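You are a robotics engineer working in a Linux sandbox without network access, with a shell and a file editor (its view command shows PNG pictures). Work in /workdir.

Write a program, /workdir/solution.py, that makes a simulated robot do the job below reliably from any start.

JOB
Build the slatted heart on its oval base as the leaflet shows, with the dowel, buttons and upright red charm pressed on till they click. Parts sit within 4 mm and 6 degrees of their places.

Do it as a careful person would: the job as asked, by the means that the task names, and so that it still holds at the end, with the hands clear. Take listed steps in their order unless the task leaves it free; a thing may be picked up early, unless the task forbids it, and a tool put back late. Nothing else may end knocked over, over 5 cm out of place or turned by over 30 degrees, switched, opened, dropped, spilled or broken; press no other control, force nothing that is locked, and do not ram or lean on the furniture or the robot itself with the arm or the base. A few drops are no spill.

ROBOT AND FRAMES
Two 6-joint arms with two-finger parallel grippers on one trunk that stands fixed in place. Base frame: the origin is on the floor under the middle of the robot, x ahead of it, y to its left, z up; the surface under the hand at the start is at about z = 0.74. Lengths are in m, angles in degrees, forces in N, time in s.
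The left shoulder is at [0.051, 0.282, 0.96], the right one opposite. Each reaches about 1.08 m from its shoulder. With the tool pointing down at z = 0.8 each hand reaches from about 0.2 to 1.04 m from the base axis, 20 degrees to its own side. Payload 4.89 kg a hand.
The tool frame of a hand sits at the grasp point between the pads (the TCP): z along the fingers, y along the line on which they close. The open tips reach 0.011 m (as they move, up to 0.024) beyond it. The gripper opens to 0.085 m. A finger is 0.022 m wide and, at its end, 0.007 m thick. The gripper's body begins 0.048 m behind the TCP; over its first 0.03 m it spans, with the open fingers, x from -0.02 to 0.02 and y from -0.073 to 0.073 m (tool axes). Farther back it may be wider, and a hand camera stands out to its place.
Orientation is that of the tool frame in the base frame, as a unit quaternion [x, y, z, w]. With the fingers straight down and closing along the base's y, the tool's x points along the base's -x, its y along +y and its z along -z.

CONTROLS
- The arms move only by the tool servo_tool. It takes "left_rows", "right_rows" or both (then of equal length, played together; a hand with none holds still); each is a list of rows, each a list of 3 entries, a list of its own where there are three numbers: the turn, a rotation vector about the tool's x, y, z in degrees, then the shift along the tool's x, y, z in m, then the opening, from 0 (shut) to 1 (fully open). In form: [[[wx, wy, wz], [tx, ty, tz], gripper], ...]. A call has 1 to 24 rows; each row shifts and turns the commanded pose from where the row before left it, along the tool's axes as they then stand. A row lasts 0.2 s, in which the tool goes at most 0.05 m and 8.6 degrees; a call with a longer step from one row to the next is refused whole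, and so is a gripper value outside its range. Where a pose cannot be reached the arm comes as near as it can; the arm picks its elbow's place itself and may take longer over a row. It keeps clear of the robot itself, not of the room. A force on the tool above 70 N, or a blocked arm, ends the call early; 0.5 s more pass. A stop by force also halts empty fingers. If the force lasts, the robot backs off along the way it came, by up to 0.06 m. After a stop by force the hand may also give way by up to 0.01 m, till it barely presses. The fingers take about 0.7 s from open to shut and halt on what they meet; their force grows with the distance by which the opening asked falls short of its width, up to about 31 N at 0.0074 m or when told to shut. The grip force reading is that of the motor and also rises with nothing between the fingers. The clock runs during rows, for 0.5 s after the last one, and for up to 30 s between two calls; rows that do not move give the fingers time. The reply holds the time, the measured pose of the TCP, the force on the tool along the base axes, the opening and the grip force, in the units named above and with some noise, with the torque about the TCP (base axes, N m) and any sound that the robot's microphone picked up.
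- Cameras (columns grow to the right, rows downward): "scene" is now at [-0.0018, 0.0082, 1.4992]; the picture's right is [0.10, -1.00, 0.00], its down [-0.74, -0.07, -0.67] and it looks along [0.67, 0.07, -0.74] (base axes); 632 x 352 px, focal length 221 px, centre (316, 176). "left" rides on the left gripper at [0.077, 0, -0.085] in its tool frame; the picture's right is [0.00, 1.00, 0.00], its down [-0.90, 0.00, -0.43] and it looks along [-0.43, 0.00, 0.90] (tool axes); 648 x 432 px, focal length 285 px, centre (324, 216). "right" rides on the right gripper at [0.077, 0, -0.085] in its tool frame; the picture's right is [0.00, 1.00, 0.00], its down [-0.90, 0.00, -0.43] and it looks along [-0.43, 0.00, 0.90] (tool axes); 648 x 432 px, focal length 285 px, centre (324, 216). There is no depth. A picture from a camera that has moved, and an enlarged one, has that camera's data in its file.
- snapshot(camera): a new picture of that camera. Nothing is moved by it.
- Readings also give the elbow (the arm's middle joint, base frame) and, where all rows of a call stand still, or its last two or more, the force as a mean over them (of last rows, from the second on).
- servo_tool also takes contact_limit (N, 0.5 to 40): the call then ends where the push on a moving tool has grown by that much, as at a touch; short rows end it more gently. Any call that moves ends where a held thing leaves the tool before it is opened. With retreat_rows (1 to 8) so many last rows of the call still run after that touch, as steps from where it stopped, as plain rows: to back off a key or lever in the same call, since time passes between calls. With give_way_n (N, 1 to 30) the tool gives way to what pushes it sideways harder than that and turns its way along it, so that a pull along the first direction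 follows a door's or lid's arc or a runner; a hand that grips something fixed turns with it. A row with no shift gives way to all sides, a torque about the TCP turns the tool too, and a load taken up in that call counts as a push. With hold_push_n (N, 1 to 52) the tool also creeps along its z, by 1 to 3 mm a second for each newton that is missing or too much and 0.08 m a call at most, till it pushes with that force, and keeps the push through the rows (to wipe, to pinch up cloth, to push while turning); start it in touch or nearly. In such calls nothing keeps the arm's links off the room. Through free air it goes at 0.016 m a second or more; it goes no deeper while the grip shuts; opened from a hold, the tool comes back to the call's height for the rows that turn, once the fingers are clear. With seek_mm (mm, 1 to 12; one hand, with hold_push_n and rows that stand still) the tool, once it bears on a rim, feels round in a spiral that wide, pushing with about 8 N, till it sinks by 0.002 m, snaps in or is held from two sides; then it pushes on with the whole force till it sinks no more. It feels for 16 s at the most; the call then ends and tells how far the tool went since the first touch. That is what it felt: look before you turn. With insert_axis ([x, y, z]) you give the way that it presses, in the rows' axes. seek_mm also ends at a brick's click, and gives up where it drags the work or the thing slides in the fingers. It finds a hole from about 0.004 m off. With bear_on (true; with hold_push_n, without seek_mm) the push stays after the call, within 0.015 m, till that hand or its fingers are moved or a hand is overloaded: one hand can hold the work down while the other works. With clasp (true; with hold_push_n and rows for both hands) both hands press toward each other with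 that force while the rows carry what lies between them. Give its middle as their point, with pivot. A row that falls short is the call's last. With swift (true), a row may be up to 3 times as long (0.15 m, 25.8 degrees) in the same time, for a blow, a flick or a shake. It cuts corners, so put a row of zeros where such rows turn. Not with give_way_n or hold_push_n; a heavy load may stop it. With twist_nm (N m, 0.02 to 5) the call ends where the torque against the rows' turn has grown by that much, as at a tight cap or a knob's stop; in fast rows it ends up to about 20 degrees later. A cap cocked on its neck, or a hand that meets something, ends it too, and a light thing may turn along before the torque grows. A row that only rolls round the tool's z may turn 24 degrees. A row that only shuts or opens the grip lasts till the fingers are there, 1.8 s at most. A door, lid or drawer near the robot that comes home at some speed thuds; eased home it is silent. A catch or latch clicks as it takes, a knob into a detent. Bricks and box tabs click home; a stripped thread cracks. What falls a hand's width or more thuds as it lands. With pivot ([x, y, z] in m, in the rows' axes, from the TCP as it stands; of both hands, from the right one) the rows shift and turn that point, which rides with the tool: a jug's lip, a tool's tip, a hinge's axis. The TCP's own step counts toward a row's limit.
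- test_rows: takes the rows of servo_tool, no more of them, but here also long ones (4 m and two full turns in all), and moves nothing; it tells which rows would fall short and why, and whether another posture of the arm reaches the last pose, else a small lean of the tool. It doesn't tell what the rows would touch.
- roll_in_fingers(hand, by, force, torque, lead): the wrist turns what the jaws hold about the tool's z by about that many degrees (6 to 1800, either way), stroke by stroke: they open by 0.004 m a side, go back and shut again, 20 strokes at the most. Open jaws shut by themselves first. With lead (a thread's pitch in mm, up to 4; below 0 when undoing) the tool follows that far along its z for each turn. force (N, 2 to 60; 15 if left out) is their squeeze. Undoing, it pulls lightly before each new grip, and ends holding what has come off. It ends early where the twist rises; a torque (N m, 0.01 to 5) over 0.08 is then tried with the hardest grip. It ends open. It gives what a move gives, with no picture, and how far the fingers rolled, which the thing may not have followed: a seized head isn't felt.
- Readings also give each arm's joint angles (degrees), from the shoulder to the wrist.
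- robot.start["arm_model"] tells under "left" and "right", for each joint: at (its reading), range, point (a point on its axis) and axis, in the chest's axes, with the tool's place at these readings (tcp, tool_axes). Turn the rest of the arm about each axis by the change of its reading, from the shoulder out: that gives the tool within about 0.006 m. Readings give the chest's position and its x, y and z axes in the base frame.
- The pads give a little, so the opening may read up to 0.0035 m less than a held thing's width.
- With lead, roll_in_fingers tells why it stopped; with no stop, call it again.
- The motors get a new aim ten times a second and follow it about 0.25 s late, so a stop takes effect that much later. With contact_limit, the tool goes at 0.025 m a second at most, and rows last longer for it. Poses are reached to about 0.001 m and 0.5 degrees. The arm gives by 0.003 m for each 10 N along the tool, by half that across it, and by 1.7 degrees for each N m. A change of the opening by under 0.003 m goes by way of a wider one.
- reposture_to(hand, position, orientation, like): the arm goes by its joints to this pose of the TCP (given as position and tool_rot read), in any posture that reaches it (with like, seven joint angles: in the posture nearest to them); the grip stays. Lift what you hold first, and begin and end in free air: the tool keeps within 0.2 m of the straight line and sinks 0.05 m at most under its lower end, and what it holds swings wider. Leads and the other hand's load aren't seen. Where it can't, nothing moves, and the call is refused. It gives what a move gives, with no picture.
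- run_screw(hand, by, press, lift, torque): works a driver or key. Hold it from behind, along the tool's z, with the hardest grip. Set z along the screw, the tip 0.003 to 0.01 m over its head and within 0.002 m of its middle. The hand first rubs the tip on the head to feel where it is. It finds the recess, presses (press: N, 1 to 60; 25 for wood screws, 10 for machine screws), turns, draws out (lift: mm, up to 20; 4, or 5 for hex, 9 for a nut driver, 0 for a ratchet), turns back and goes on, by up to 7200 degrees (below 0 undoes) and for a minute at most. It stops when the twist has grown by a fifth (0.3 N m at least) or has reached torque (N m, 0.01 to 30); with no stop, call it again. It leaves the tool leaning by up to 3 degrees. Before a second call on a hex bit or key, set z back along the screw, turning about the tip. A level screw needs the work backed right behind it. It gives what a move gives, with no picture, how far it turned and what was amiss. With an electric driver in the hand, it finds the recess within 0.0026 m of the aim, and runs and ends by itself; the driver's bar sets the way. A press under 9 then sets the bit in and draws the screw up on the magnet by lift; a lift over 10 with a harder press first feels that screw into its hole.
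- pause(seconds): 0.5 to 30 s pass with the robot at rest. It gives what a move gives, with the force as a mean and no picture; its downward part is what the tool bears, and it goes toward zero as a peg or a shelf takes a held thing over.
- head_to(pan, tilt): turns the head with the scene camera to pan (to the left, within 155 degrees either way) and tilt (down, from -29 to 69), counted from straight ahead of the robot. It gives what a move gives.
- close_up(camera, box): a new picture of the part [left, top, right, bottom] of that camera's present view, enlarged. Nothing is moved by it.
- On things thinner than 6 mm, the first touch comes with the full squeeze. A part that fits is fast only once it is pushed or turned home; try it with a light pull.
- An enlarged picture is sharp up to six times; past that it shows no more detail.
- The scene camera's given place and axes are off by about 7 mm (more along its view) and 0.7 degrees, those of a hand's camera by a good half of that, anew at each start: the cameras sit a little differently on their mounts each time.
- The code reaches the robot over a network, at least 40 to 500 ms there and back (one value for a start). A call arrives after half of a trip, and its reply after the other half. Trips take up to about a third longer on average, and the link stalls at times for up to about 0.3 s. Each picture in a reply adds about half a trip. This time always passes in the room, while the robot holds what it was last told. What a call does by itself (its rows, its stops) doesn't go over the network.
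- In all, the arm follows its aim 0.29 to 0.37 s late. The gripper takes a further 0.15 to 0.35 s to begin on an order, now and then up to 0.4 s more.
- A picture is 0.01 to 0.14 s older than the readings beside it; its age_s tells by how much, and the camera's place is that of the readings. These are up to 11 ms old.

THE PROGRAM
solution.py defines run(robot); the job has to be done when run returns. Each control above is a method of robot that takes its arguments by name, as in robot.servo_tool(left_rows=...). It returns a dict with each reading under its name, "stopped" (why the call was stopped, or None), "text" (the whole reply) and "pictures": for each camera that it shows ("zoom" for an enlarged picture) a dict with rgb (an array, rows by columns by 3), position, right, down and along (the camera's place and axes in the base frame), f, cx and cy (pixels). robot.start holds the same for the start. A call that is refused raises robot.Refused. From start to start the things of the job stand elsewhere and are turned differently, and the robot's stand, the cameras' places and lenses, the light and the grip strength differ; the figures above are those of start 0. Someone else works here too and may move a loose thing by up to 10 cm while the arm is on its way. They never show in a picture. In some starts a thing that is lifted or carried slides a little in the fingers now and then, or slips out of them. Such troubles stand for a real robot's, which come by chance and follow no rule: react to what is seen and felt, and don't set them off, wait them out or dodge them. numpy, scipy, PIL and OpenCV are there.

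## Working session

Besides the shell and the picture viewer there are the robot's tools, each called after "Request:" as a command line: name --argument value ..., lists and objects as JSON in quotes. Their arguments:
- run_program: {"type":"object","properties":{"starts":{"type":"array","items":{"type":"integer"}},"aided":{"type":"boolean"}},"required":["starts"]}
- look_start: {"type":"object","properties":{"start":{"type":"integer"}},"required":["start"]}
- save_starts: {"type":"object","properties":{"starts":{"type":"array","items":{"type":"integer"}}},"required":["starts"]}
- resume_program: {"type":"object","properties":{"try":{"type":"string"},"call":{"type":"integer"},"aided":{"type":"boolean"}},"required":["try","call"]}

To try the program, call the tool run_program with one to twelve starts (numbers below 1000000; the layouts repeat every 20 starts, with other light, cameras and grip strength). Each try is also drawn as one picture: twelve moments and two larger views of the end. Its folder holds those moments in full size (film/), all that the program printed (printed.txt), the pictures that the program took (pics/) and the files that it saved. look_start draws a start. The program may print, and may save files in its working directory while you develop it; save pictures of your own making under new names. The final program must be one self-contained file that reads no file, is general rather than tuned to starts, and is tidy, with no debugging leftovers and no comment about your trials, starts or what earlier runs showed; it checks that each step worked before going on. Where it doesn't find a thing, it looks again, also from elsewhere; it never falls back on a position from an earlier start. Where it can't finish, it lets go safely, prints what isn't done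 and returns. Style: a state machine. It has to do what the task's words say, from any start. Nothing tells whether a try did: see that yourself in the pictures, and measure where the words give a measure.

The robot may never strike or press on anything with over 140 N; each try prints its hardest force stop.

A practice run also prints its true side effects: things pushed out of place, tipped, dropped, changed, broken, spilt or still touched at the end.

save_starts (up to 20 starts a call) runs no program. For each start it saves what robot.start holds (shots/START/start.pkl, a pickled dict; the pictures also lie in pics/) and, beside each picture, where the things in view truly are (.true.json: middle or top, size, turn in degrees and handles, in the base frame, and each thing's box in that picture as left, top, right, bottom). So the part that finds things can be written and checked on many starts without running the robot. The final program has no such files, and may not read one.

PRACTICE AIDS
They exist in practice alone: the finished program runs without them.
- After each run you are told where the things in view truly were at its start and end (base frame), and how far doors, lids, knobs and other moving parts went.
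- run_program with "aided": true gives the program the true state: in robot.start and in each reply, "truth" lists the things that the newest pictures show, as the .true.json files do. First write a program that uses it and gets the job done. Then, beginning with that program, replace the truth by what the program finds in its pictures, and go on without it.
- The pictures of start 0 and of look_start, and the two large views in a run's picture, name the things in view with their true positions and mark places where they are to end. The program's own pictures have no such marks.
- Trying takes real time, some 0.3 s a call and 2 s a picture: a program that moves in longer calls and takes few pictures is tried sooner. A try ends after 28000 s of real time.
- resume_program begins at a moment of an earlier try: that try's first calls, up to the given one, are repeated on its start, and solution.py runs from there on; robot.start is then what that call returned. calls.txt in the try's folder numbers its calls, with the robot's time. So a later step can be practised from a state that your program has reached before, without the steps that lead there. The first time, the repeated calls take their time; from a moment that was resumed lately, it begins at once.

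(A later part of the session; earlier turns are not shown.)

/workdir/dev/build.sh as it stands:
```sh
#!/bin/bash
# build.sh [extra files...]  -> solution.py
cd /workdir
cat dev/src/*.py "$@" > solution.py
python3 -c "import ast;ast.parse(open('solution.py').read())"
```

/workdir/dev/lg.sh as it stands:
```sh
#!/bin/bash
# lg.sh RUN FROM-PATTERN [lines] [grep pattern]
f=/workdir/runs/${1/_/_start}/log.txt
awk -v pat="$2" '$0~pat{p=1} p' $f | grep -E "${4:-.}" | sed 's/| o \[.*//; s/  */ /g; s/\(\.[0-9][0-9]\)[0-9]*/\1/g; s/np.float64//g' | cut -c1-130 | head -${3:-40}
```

```bash
cd /workdir; dev/lg.sh 052_10 '#611' 70 | cut -c1-120; dev/lg.sh 051_4 '#721' 30 | cut -c1-120
```

```text
 #611 t1082.7 l n7 p [ 295.3 -292.8 771.4] F [-1.1, 0.8, 0.2] g 0.02 
 gap 6.0 -> 0.01
 #621 t1098.1 l n9 p [ 456.1 -151.7 770.8] F [-0.8, 0.6, -0.2] g 0.01 
== choose step 16 #624 t1101.7 cpu24
== fetch step 16 #624 t1101.7 cpu28
 fit12 #627 locate s0.96 d [-0.61 0.22 -0. -0. 0. 0.29] at [555.2 170.6 740. ]
 #634 t1124.6 l n9 p [566.1 168.6 956.1] F [0.2, 0.3, 0.2] g 0.08 
 gap 58.0 -> 0.06
 fit13 #640 locate s1.00 d [-0.43 -0.52 -0. 0. -0. 0. ] at [ 454.2 -145.6 745. ]
hole 1.11
 #645 t1140.5 r n7 p [ 459.7 -148. 773.3] F [-1.1, -0.3, 0.1] g 0.02 
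 gap 6.0 -> 0.01
== mount step 16 #648 t1144.3 cpu28
 fit14 #650 measure_hold s0.65 d [-0.98 0.04 0. 0. -0.03 -0. ] at [477.9 151.5 895.7]
 fit15 #650 measure_hold s1.00 d [-0.75 0. -3.32 -0. 0.51 0. ] at [474.8 152.4 894.8]
 fit16 #651 measure_host s0.77 d [ 1.17 -1.4 1.65 0.33 -2.78 -0.32] at [562.4 168.3 952.6]
 fit17 #652 measure_host s0.83 d [-0.43 -0.8 -0. 0. -0. -0. ] at [562.5 168.7 951.8]
 #657 t1158.8 r n13 p [506.5 148. 896.3] F [-0.9, -0.1, 2.4] g 0.01 
== check step 16 #666 t1173.3 cpu29
 fit18 #667 misfit s1.00 d [ 0.11 0.78 -0.49 0.23 -0.03 -0. ] at [535.1 146.3 891.9]
misfit [0.8 0.2]
== push step 16 #667 t1173.3 cpu30
 gap 0.0 -> 0.0
 #671 t1180.7 r n10 p [495.7 152.5 891.8] F [-0.3, 0.6, 0.9] g 0.0 
 #674 t1185.7 r n5 p [498.9 151.7 892.4] F [-3.2, 0.9, -0.2] g 0.0 snap 
== check step 16 #676 t1189.4 cpu30
 fit19 #677 misfit s0.99 d [ 0.41 1.57 -2.7 0.17 0.05 0. ] at [537.2 145.6 892.7]
misfit [1.6 0.2]
== choose step 17 #677 t1189.4 cpu30
== fetch step 17 #677 t1189.4 cpu31
 fit20 #685 locate s0.87 d [ 0.61 1.42 -0. -0. -0. -0.54] at [556.5 169.8 740. ]
 #693 t1219.7 r n9 p [565.4 169.7 970.4] F [-0.2, 0.2, -0.3] g 0.08 
 gap 58.0 -> 0.06
 fit21 #700 locate s0.99 d [-0.39 -0.9 0. -0. -0. 1.29] at [347.8 -14.5 740. ]
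 fit22 #700 measure_trays s0.99 d [-0.02 0. -0. 0. -0. -0.14] at [ 435.1 -195.2 740. ]
hole 1.11
 #705 t1239.7 l n12 p [348.2 -13.7 766.7] F [-0.4, -0.5, 0.6] g 0.04 
 gap 19.7 -> 0.03
== mount step 17 #708 t1243.5 cpu32
 fit23 #713 measure_hold s0.99 d [-0.21 -0.4 -0.01 0. 0.02 0.02] at [476.9 109.9 967.1]
 fit24 #714 measure_host s0.86 d [-0.95 -1.61 1.99 1.4 -0.21 0.09] at [545.8 171.9 964.9]
 fit25 #715 measure_host s0.78 d [-0.01 -0.13 0. -0. -0. 0. ] at [545.8 171.9 964.8]
 #718 t1264.6 l n13 p [500.8 106.6 964. ] F [0.0, -0.1, 0.1] g 0.03 
 #722 t1271.3 l n5 p [505.1 106.4 963.9] F [-3.7, 0.3, -0.9] g 0.03 snap 
== check step 17 #725 t1275.3 cpu33
 fit26 #726 misfit s0.94 d [ 0.61 -0.21 0.38 -0.04 -0.04 -0.45] at [530.1 102.8 964.4]
misfit [0.6 0.5]
== choose step 18 #726 t1275.3 cpu33
== finish step 18 #726 t1275.3 cpu33
 fit27 #734 locate s0.87 d [-0.37 -0.02 -0. -0. -0. -0.02] at [556.6 170.2 740. ]
 fit28 #736 twist s0.88 d [-0.46 -0.53 0.82 1.29 -0.35 -0.01] at [564.8 169.3 953.5]
twist 0.35
The heart is built.
END step 18 calls 737 t 1299.2
 #721 t1357.8 r n14 p [625.1 -14.7 898.9] F [-1.0, -1.9, -0.5] g 0.01 
== check step 16 #728 t1369.1 cpu15
 fit14 #729 misfit s0.99 d [0.35 0.27 1.85 0.05 0.06 0. ] at [649.2 -15.6 892.4]
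misfit [0.4 0.1]
== push step 16 #729 t1369.1 cpu15
 gap 0.0 -> 0.00
 #733 t1376.8 r n10 p [611.2 -15.3 889.4] F [-0.7, 0.0, -0.1] g 0.00 
 #737 t1383.9 r n5 p [616. -15.3 890.4] F [-2.6, 0.7, 1.2] g 0.00 snap 
== check step 16 #739 t1387.6 cpu15
 fit15 #740 misfit s0.91 d [ 0.51 0.67 -1.44 0.07 -0.04 0. ] at [652.5 -15.8 892.9]
misfit [0.8 0.1]
== choose step 17 #740 t1387.6 cpu16
== fetch step 17 #740 t1387.6 cpu17
 fit16 #744 locate s0.49 d [-2.29 -0.03 -0. 0. 0. -6.32] at [1039.4 -372.8 740. ]
 fit17 #748 examine s0.97 d [ 0. -0. 0. -0.02 -0.01 -0.01] at [1035.1 -375.4 740. ]
 fit18 #748 examine s0.41 d [ 3.37 0.02 -3.61 2.74 0.23 -0.06] at [1038.6 -378.4 736.2]
 fit19 #748 examine s0.98 d [ 0.02 0.03 0.03 0.06 -0.03 -0.01] at [1035.1 -375.3 740. ]
hole 0.93
 fit20 #750 locate s0.98 d [-0.09 0.23 0. 0. -0. 0.48] at [1035.3 -375.2 740. ]
hole 0.94
 #755 t1419.2 r n12 p [1036.9 -374. 768.7] F [-0.7, -0.1, 0.1] g 0.04 
 gap 24.0 -> 0.03
== mount step 17 #758 t1423.5 cpu24
 fit21 #763 measure_hold s0.81 d [ 0.09 0.08 -0.02 0.02 -0.45 0.01] at [590.4 -58.7 971.1]
 fit22 #763 measure_hold s0.82 d [ 0.02 0.07 -0.55 0.02 -0.43 0.08] at [590.1 -58.7 970.7]
 fit23 #764 measure_host s0.74 d [ 0.41 -0.04 -0.73 0.96 0.03 0.07] at [656.8 11.2 965.2]
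 fit24 #765 measure_host s0.90 d [ 0. -0.09 0. 0. -0. 0. ] at [656.8 11.2 965.1]
 #771 t1449.7 r n14 p [621.7 -58.1 965. ] F [-1.3, 0.1, -0.4] g 0.03 
 #772 t1451.5 r n5 p [623.3 -58.5 964.4] F [-2.1, -0.5, 2.8] g 0.03 snap 
== check step 17 #775 t1455.5 cpu27
```

```bash
cd /workdir; ls dev dev/src; wc -l dev/src/*.py; cat dev/hook.py; cat dev/sm.sh
```

```text
dev:
ba1.py
ba2.py
build.sh
cal_ba.pkl
col1.py
d1.py
d2.py
det1.py
det2.py
det3.py
det4.py
e1.py
e10.py
e2.py
e3.py
e4.py
e5.py
e6.py
e7.py
e8.py
e9.py
ed.py
fing1.py
fing2.py
fing3.pkl
fing3.py
fing4.py
help.py
hook.py
kin.py
lg.sh
lib0.py
lib1.py
meas1.py
meas2.py
meas3.py
mont.py
mounts.pkl
ms.py
off.py
pf1.py
pf2.py
pf3.py
pfit.py
pl1.py
pl2.py
pl3.py
res.py
scenes.pkl
show.py
sm.sh
src
sv.py
truth_table.py
vlib.py
x1.py
x2.py

dev/src:
10_geometry.py
20_body.py
25_shapes.py
30_vision.py
35_parts.py
37_spotting.py
38_scene.py
39_planner.py
40_arm.py
50_cell.py
60_job.py
   123 dev/src/10_geometry.py
   243 dev/src/20_body.py
    91 dev/src/25_shapes.py
   230 dev/src/30_vision.py
   246 dev/src/35_parts.py
   140 dev/src/37_spotting.py
   166 dev/src/38_scene.py
   314 dev/src/39_planner.py
   191 dev/src/40_arm.py
   522 dev/src/50_cell.py
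   214 dev/src/60_job.py
  2480 total


# ---- dev hooks
import pickle,time as _time,os,sys
np.set_printoptions(precision=2,suppress=True,linewidth=220)
import builtins
_log=open('log.txt','w')
def print(*a):
    builtins.print(*a,file=_log,flush=True)
    if str(a[0])[:3] in('END','Not','!!!'): builtins.print(*[str(x)[:150] for x in a])
LOG=[];NCALL=[0];JOB=[None]
def vdict(v): return dict(rgb=v.rgb.astype('uint8'),f=v.f,centre=v.centre,tool=v.tool,camera=v.camera,gap=v.gap)
_call=Link.call
def call(self,control,**a):
    NCALL[0]+=1;r=_call(self,control,**a)
    h='left' if 'left_rows' in a or a.get('hand')=='left' else 'right'
    for k in r:
        if 'out of reach' in k: print('   SHORT',NCALL[0],r[k],r['left_joint angles'],r['right_joint angles'])
    if len(a.get(h+'_rows',[]))==1 and not any(a[h+'_rows'][0][0]+a[h+'_rows'][0][1]) and r[h+'_grip_force']>8: print('   gap',round(a[h+'_rows'][0][2]*85,1),'->',r[h+'_finger_gap'])
    if 'contact_limit' in a or r['stopped'] or r.get('heard') or 'hold_push_n' in a:
        print(f"   #{NCALL[0]} t{r['time']} {h[0]} n{len(a.get(h+'_rows',[]))} p",np.array(r[h+'_position'])*1000,'F',r[h+'_wrist_force'],'g',r[h+'_finger_gap'],r.get('heard',''),(r['stopped'] or '')[:18].replace('stopped in','STOP'),(r['stopped'] or '').split(':')[-1][:60] if 'as much as' not in (r['stopped'] or 'as much as') else '','| o',np.array(r[OTHER[h]+'_position'])*1000)
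    return r
Link.call=call
_pic=Link.picture
def pic(self,*a,**k): NCALL[0]+=1;return _pic(self,*a,**k)
Link.picture=pic
_fit=fit;NF=[0];_seen={}
def fit(sights,guess,spread,search=0.0,reach=1.5):
    r=_fit(sights,guess,spread,search,reach)
    if QUIET[0]: return r
    k=1;who=sys._getframe(1).f_code.co_name
    while who in('<genexpr>','<listcomp>'): k+=1;who=sys._getframe(k).f_code.co_name
    return r if who=='examine' else report(who,sights,guess,spread,r)
def report(who,sights,guess,spread,r):
    if who in('calibrate','find_trays','find_leaflet'): return r
    NF[0]+=1
    print(f'  fit{NF[0]} #{NCALL[0]} {who} s{r.support:.2f} d',difference(guess,r.pose),'at',place(r.pose).round(1))
    v,layers,cover=sights[-1];im=(255*(v.rgb/255)**.75).astype('uint8')
    P,N=outline_samples(v,layers,r.pose,cover)
    if len(P):
        px=v.project(apply(r.pose,P));m,c=nearest_edges(cv2.GaussianBlur(v.rgb,(0,0),.9),px,N,3)
        for p,mm,cc in zip(px,m,c): im[int(round(p[1])),int(round(p[0]))]=(0,255,0) if abs(mm)<1.2 and cc>4 else (255,0,255)
    if globals().get('KEEP',True) and (not _seen.get('v') is v):
        pickle.dump(dict(view=vdict(v),cover=None if cover is None else np.packbits(cover>0),guess=guess,pose=r.pose,layers=pack(layers),spread=spread),open(f'v{NF[0]:03d}.pkl','wb'))
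    _seen['v']=v
    cv2.imwrite(f'f{NF[0]:03d}_{who}.jpg',im[...,::-1],[1,92])
    return r
def pack(layers): return [([(type(s).__name__,s.__dict__) for s in l.shapes],l.pose,l.counts) for l in layers]
def kind_name(k): return k and k.name
KINDS={k.name:k for k in(*PARTS,HOLDER,DOWEL,STAND,*globals().get('ODD_KINDS',()))}
def dump(job,state):
    c=job.cell;s=c.scene
    return dict(call=NCALL[0],state=state,step=job.step,site=job.site,steadier=c.steadier and c.steadier.hand,arm=job.arm and job.arm.hand,
      arms={h:dict(aim=a.aim,opening=a.opening,mount=a.mount,held=kind_name(a.held),hold=a.hold,width=a.width,held_gap=a.held_gap) for h,a in c.arms.items()},
      lens={h:dict(f=l['f'],cx=l['cx'],cy=l['cy']) for h,l in c.link.lens.items()},
      scene=s and dict(trays=[t.pose for t in s.trays],leaflet=s.leaflet.pose,edge=s.edge,dih=s.dowel_in_holder,loose=[(t.kind.name,t.pose,t.quality) for t in s.loose],built=[(t.kind.name,t.pose) for t in s.built]))
def wrap_state(name):
    f=getattr(Job,name)
    def g(self):
        t=_time.process_time()
        if name=='choose':
            LOG.append(dump(self,name));pickle.dump(LOG,open('states.pkl','wb'))
        print(f"== {name} step {self.step} #{NCALL[0]} t{self.cell.link.last['time']} cpu{t:.0f}")
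        return f(self)
    setattr(Job,name,g)
for _s in State:
    if _s is not State.DONE and hasattr(Job,_s.name.lower()): wrap_state(_s.name.lower())
_mf=Cell.misfit
def mf(self,*a):
    r=_mf(self,*a);print('misfit',r and np.round(r,1));return r
Cell.misfit=mf
_tw=Cell.twist
def tw(self,*a):
    r=_tw(self,*a);print('twist',r);return r
Cell.twist=tw
_sh=shows_hole
def shows_hole(view,point):
    print('hole',np.round(np.divide(*(pick_out(view.rgb, view.project(point + at_height(circle(radius), 0))).mean() for radius in (1.3, 5))),2));return _sh(view,point)
_bf=best_fit;QUIET=[0]
def best_fit(sights,guesses,spread,search):
    QUIET[0]+=1
    try: r=_bf(sights,guesses,spread,search)
    finally: QUIET[0]-=1
    return report(sys._getframe(1).f_code.co_name,sights,guesses[0],spread,r)
def restore(robot,d):
    robot.start['pictures']={h:dict(d['lens'][h],rgb=np.zeros((432,648,3))) for h in HANDS}
    if 'left_position' not in robot.start: robot.start.update(robot.pause(seconds=.5),pictures=robot.start['pictures'])
    job=Job(robot);c=job.cell;NCALL[0]=d['call']
    for h,a in c.arms.items():
        a.__dict__.update(d['arms'][h]);a.held=KINDS.get(a.held)
    q=d['scene'];s=c.scene=Scene([Thing(TRAY,p) for p in q['trays']],q['leaflet'],q.get('edge',q['trays'][0][0,3]-208));s.dowel_in_holder=q['dih']
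    s.loose=[Thing(KINDS[n],p,k) for n,p,k in q['loose']];s.built=[Thing(KINDS[n],p) for n,p in q['built']]
    job.step,job.site=d['step'],d['site'];c.steadier=c.arms.get(d['steadier']);job.arm=c.arms.get(d['arm']);c.steady_pose=c.steadier and c.steadier.pose
    return job
def run(robot):
    if globals().get('RESUME'):
        import base64
        job=restore(robot,pickle.loads(base64.b64decode(RESUME)));job.run(State.CHOOSE)
    else:
        job=Job(robot)
        try: job.run()
        except Exception:
            import traceback;print(traceback.format_exc());print('!!! crash')
    print('END step',job.step,'calls',NCALL[0],'t',job.cell.link.last['time'])
#!/bin/bash
# sm.sh RUN : troubles per start
for d in /workdir/runs/$1_*; do echo "## $(basename $d) $(grep ^END $d/log.txt)"; awk '/^== /{s=$4} /^Could|Error|thud|left the tool|^Not/{print "  s" s, $0}' $d/log.txt | sed 's/ p \[.*\] F \[.*\] g / /; s/| o \[.*//' | cut -c1-140 | uniq -c | head -${2:-8}; done
```

```bash
cd /workdir; cat dev/src/60_job.py
```

```text
# --------------------------------------------------------- the state machine

class State(enum.Enum):
    CALIBRATE = "find how the hands' cameras sit"
    SURVEY = "find the trays, the leaflet and the parts"
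    CHOOSE = "decide what comes next"
    ARRANGE = "make room and set the stand where both arms can work on it"
    SHIFT = "lay a part so that it can be gripped for mounting"
    FETCH = "pick the next part up"
    MOUNT = "put the part in its place"
    PUSH = "push the part home"
    CHECK = "see that the part sits"
    RECOVER = "get straight after a setback"
    FINISH = "let go and look the heart over"
    GIVE_UP = "let go safely and tell what is not done"
    DONE = "stop"


class Job:
    """Each state has a method of its name, which returns the state that follows."""
    PATIENCE = 12

    def __init__(self, robot):
        self.cell = Cell(robot)
        self.step, self.setbacks, self.trouble, self.site = 0, 0, None, None
        self.prospects, self.plan, self.arm = None, None, None
        self.clicked, self.pushes, self.posture, self.faults = False, 0, None, []

    @property
    def scene(self):
        return self.cell.scene

    @property
    def seat(self):
        return LEAFLET_ORDER[self.step]

    def run(self, state=State.CALIBRATE):
        while state is not State.DONE:
            try:
                state = getattr(self, state.name.lower())()
            except Trouble as trouble:
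                print(f"Could not {state.value}: {trouble}.")
                self.trouble, self.setbacks, state = trouble, self.setbacks + 1, State.RECOVER
            if self.setbacks > self.PATIENCE and state is not State.DONE:
                state = State.GIVE_UP

    def calibrate(self):
        arms = self.cell.arms.values()
        for arm in arms:
            arm.lift(1180 - arm.pose[2, 3], 45)
        for arm in arms:
            for pose in SURVEY_POSES[arm.hand]:
                self.cell.go(arm, joints_for(arm.hand, pose)[0])
                if arm.calibrate():
                    break
        return State.SURVEY

    def survey(self):
        looks = []
        for arm in reversed(self.cell.arms.values()):
            for pose in SURVEY_POSES[arm.hand]:
                aside = turn(Z, 12 * self.setbacks * (-1) ** self.setbacks)
                self.cell.go(arm, joints_for(arm.hand, pose @ aside)[0])
                looks.append(self.cell.look(arm))
        trays = find_trays(looks)
        if len(trays) < 2:
            raise Trouble("the trays do not show")
        leaflet = find_leaflet(looks, np.mean([place(tray.pose) for tray in trays], 0))
        self.cell.scene = Scene(trays, leaflet.pose, find_table_edge(looks, trays))
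        for look in looks:
            self.scene.update(*look)
        self.cell.search((*PARTS, DOWEL))
        return State.CHOOSE

    def choose(self):
        if self.step == len(LEAFLET_ORDER):
            return State.FINISH
        if self.step > 0 and not self.scene.built:
            return State.ARRANGE
        if self.seat.host is BASE and self.scene.lacks(BASE):
            raise Missing(BASE, None)
        if self.arm and self.arm.held is self.seat.kind:
            return State.MOUNT
        things = self.scene.all(self.seat.kind)
        if not things:
            raise Missing(self.seat.kind, None)
        self.prospects = Prospects(self.scene, self.seat)
        steadier = self.cell.steadier
        self.plan = self.prospects.best(things, steadier and OTHER[steadier.hand], enough=15)
        return State.FETCH if self.plan else State.SHIFT

    def arrange(self):
        scene = self.scene
        if self.site is None or blocked(scene, self.site):
            self.site = choose_site(scene, scene.stand)
        for thing, prospects in in_the_way(scene, self.site):
            self.clear_away(thing, prospects)
            return State.ARRANGE
        stand = self.cell.relocate(scene.stand, [self.site])
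        if not stand:
            self.site = None
            raise Trouble("the stand cannot be set on its site")
        scene.loose.remove(stand)
        scene.built.append(stand)
        self.setbacks = 0
        return State.CHOOSE

    def clear_away(self, thing, prospects):
        """Lays a thing where it can be fetched from, turns it a step toward its proper rest, or drags it free."""
        thing.handled += 1
        rest = thing.rest - 1 if thing.rest and thing.kind.turning_grips else 0
        spots = free_spots(prospects.scene, thing, rest)[:240:3]
        if not self.cell.relocate(thing, (spot for spot in spots if rest or prospects.best([Thing(thing.kind, spot)], enough=99))):
            self.cell.drag(thing)

    def shift(self):
        self.setbacks += 1
        self.cell.unsteady()
        self.clear_away(min(self.scene.all(self.seat.kind), key=lambda thing: thing.handled), self.prospects)
        return State.CHOOSE

    def fetch(self):
        self.arm = self.cell.arms[self.plan.hand]
        if self.seat.in_front:
            self.cell.steady(self.cell.other(self.arm))
        elif self.seat.kind is FRAME:
            self.cell.find_stand([self.arm, self.cell.other(self.arm)])
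        self.cell.pick(self.arm, self.plan.thing, self.prospects.grips(self.plan.hand)[1])
        return State.MOUNT

    def mount(self):
        if self.seat.in_front:
            self.cell.steady(self.cell.other(self.arm))
        self.clicked, self.pushes = self.cell.mount(self.arm, self.seat), 0
        self.posture = self.arm.joints
        return State.PUSH if self.seat.kind in SLATS else State.CHECK

    def push(self):
        if self.seat.in_front and not self.cell.steadier:
            self.cell.steady(self.cell.other(self.arm))
        self.cell.go(self.arm, self.posture)
        self.clicked = self.cell.push_home(self.arm, self.seat, self.seat.force + 3 * self.pushes)
        self.pushes += 1
        return State.CHECK

    def check(self):
        """A part sits once it has clicked; one that has no click must be seen in its place."""
        def in_place(misfit):
            return misfit is not None and misfit[0] < 4 and misfit[1] < 6

        seat, cell = self.seat, self.cell
        misfit = cell.misfit(self.arm, seat)
        if not self.clicked and not in_place(misfit):
            cell.measure_host(self.arm, seat)
            misfit = cell.misfit(self.arm, seat)
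            if misfit is None:
                self.posture = None
                raise Missing(seat.kind, place(self.scene.host(seat).pose))
        fits = self.clicked if seat.clicks else in_place(misfit)
        if not fits and seat.force and self.pushes < 3:
            return State.PUSH
        if not fits:
            self.faults.append(f"the {seat.kind.name} of step {self.step + 1} does not sit as it should")
        self.scene.build_in(seat)
        cell.shunned, cell.bumps = [], 0
        self.step, self.setbacks, self.posture = self.step + 1, 0, None
        return State.CHOOSE

    def recover(self):
        trouble, cell = self.trouble, self.cell
        if self.scene is None:
            return State.SURVEY
        if not isinstance(trouble, Missing):
            cell.empty_hands()
        elif trouble.kind is STAND or self.scene.find_built(trouble.kind) and not self.scene.still_needed(trouble.kind):
            cell.unsteady()
            cell.find_stand(cell.free_arms(place(self.scene.stand.pose)))
        else:
            if trouble.point is None:
                cell.unsteady()
            cell.search([trouble.kind], trouble.point)
        if self.posture is None:
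            return State.CHOOSE
        self.arm.opening = FULL_GAP
        cell.go(self.arm, self.posture)
        return State.CHECK

    def finish(self):
        cell = self.cell
        helper = cell.steadier or cell.other(self.arm)
        cell.unsteady()
        cell.find_stand([helper, self.arm])
        if (cell.twist(helper) or cell.twist(self.arm) or 0) > 3.5 and self.setbacks < 2:
            cell.steady(helper)
            raise Trouble("the frame was turned on its dowel and has been set square")
        for arm in cell.arms.values():
            cell.park(arm)
        print("Not done: " + "; ".join(self.faults) + "." if self.faults else "The heart is built.")
        return State.DONE

    def give_up(self):
        cell = self.cell
        for let_go in (cell.empty_hands, cell.unsteady, *(lambda arm=arm: cell.park(arm) for arm in cell.arms.values())):
            try:
                let_go()
            except Trouble as trouble:
                print(f"Could not get clear: {trouble}.")
        undone = ", ".join(seat.kind.name for seat in LEAFLET_ORDER[self.step:]) or "the last look at the heart"
        print("Not done: " + "; ".join([undone, *self.faults]) + ".")
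        return State.DONE


def run(robot):
    Job(robot).run()
```

```bash
cd /workdir; sed -i 's/v,layers,cover=sights\[-1\];im=(255\*(v.rgb\/255)\*\*.75)/v,layers,cover=sights[-1];im=(255*(v.rgb.clip(0,255)\/255)**.75)/' dev/hook.py; grep -n "clip(0,255)" dev/hook.py; dev/build.sh dev/hook.py; python3 -c "import ast;ast.parse(open('solution.py').read())"; cat dev/pl3.py; rm -rf /tmp/src_052; cp -r dev/src /tmp/src_052; df -h /workdir | tail -1
```

```text
38:    v,layers,cover=sights[-1];im=(255*(v.rgb.clip(0,255)/255)**.75).astype('uint8')
exec(open('/workdir/dev/off.py').read())
def scene_of(d):
    sc=Scene([Thing(TRAY,p) for p in d['trays']],d['leaflet'],d['trays'][0][0,3]-208);sc.loose=[Thing(KINDS[n],p) for n,p in d['loose']];return sc
SCN={st:scene_of(d) for st,d in load('dev/scenes.pkl').items()}
def free_relocate(sc,thing,spots):
    kind,hands=thing.kind,[]
    for h in HANDS:
        pl=Planner(sc.without(thing),h)
        grips=[g for g in (kind.turning_grips if thing.rest else ()) or kind.grips if pl.pick(thing,g)]
        hands+=[(h,pl,grips)] if grips else []
    for spot in spots if hands else ():
        for h,pl,grips in hands:
            if any(pl.put(Thing(kind,spot),inverse(g.pose),g.width) for g in grips): return h,spot
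    return 'nogrip' if not hands else None
def free_drag(sc,thing):
  for fb in (thing.kind in SMALL_PARTS,thing.kind not in SMALL_PARTS):
    for off in itertools.islice(ways_out(sc,thing),24):
        moved=Thing(thing.kind,shift(off)@thing.pose)
        for h in HANDS:
            pl=Planner(sc.without(thing),h)
            if pl.drag(thing,off,fb) and any(pl.pick(moved,g) for g in (*thing.kind.grips,*thing.kind.turning_grips)): return h,off,fb
def clear(sc,thing,pros):
    thing.handled+=1
    spots=free_spots(pros.scene,thing,0)[:240:3]
    r=free_relocate(sc,thing,(s for s in spots if pros.best([Thing(thing.kind,s)],enough=99)))
    if r and r!='nogrip': thing.pose=r[1];return f'{thing.kind.name}>{r[0][0]}'
    d=free_drag(sc,thing)
    if d: thing.pose=shift(d[1])@thing.pose
    return f'{thing.kind.name}({r}) drag {d and (d[1].round(),d[2])}'
def rt(sc,planner,a,b,gap,held):
    if np.isnan(a).any(): return 'n'
    sp=Space(planner.hand,gap,sc.obstacles(),planner.other_arm,held.boxes() if held else [box((-9,9),(-gap/2,gap/2),(-40,fingertip(gap)))])
    tag=''
    for margin in (14,6):
        if held:
            ends=forward(planner.hand,[a,b])[0][:,:3,3]
            sp.fence=(np.minimum((sc.edge+70,sc.low[1],TABLE),ends.min(0)-12),np.maximum(np.r_[sc.high+(80,0),TABLE+340],ends.max(0)+40))
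            if sp.route(a,b,margin): return tag
            tag+='f';sp.fence=None
        if sp.route(a,b,margin): return tag
        tag+='m'
    return tag+'!!'
def simulate(st,sc):
    t=time.time();out=[]
    if not sc.all(DOWEL): sc.loose.append(Thing(DOWEL,sc.all(HOLDER)[0].pose))
    pl=Prospects(sc,LEAFLET_ORDER[0]).best(sc.all(DOWEL),None,15);out.append(f'dowel {pl and (pl.hand[0],round(pl.cost))}')
    sc.loose.remove(sc.all(DOWEL)[0]);sc.dowel_in_holder=False;sc.build_in(LEAFLET_ORDER[0])
    try: site=choose_site(sc,sc.stand)
    except Trouble: print(st,out,'no site',sc.low,time.time()-t);return
    out.append(f'low {sc.low.round()} site {place(site)[:2].round()} {heading(site):.0f} {time.time()-t:.0f}s');t=time.time()
    while True:
        x=next(in_the_way(sc,site),None)
        if not x: break
        out.append(clear(sc,*x))
    r=free_relocate(sc,sc.stand,[site]);out.append(f'stand {r and r[0][0]} {time.time()-t:.0f}s');t=time.time()
    s=sc.stand;sc.loose.remove(s);s.pose=site;sc.built.append(s);hands='';at=dict(PARKED)
    for seat in LEAFLET_ORDER[1:]:
        for k in range(3):
            if not sc.all(seat.kind): pl=None;hands+='?';break
            pr=Prospects(sc,seat);pl=pr.best(sc.all(seat.kind),None,15)
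            if pl: break
            out.append('SHIFT '+clear(sc,sc.all(seat.kind)[0],pr))
        if pl:
            planner,opts=pr.grips(pl.hand);m=[o[1] for o in opts if o[0] is pl.grip][0];h=pl.hand
            hands+=f' {h[0]}{pl.cost:.0f}'+rt(sc,planner,at[h],pl.stroke.joints,pl.stroke.gap,None)
            sc.loose.remove(pl.thing)
            hands+=rt(sc,planner,joints_for(h,shift(0,0,60)@pl.stroke.pose)[0],m.joints,pl.grip.width,Thing(seat.kind,inverse(pl.grip.pose)))
            at=dict(PARKED);at[h]=joints_for(h,m.pose@shift(0,0,-60),m.joints[4]<0)[0]
            if seat.kind in SLATS or seat.kind is BEAD: at[h]=joints_for(h,shift(0,0,0)@m.pose@shift(0,0,-65),m.joints[4]<0)[0]
        else: hands+=' X'
        sc.build_in(seat)
    print(st,*out,hands,f'{time.time()-t:.0f}s',flush=True)
if __name__=='__main__':
    for st in sys.argv[1:]:
        simulate(st,SCN[int(st)] if st.isdigit() else state(st,0)[0])
/dev/vda        252G  5.2G   76G   7% /
```

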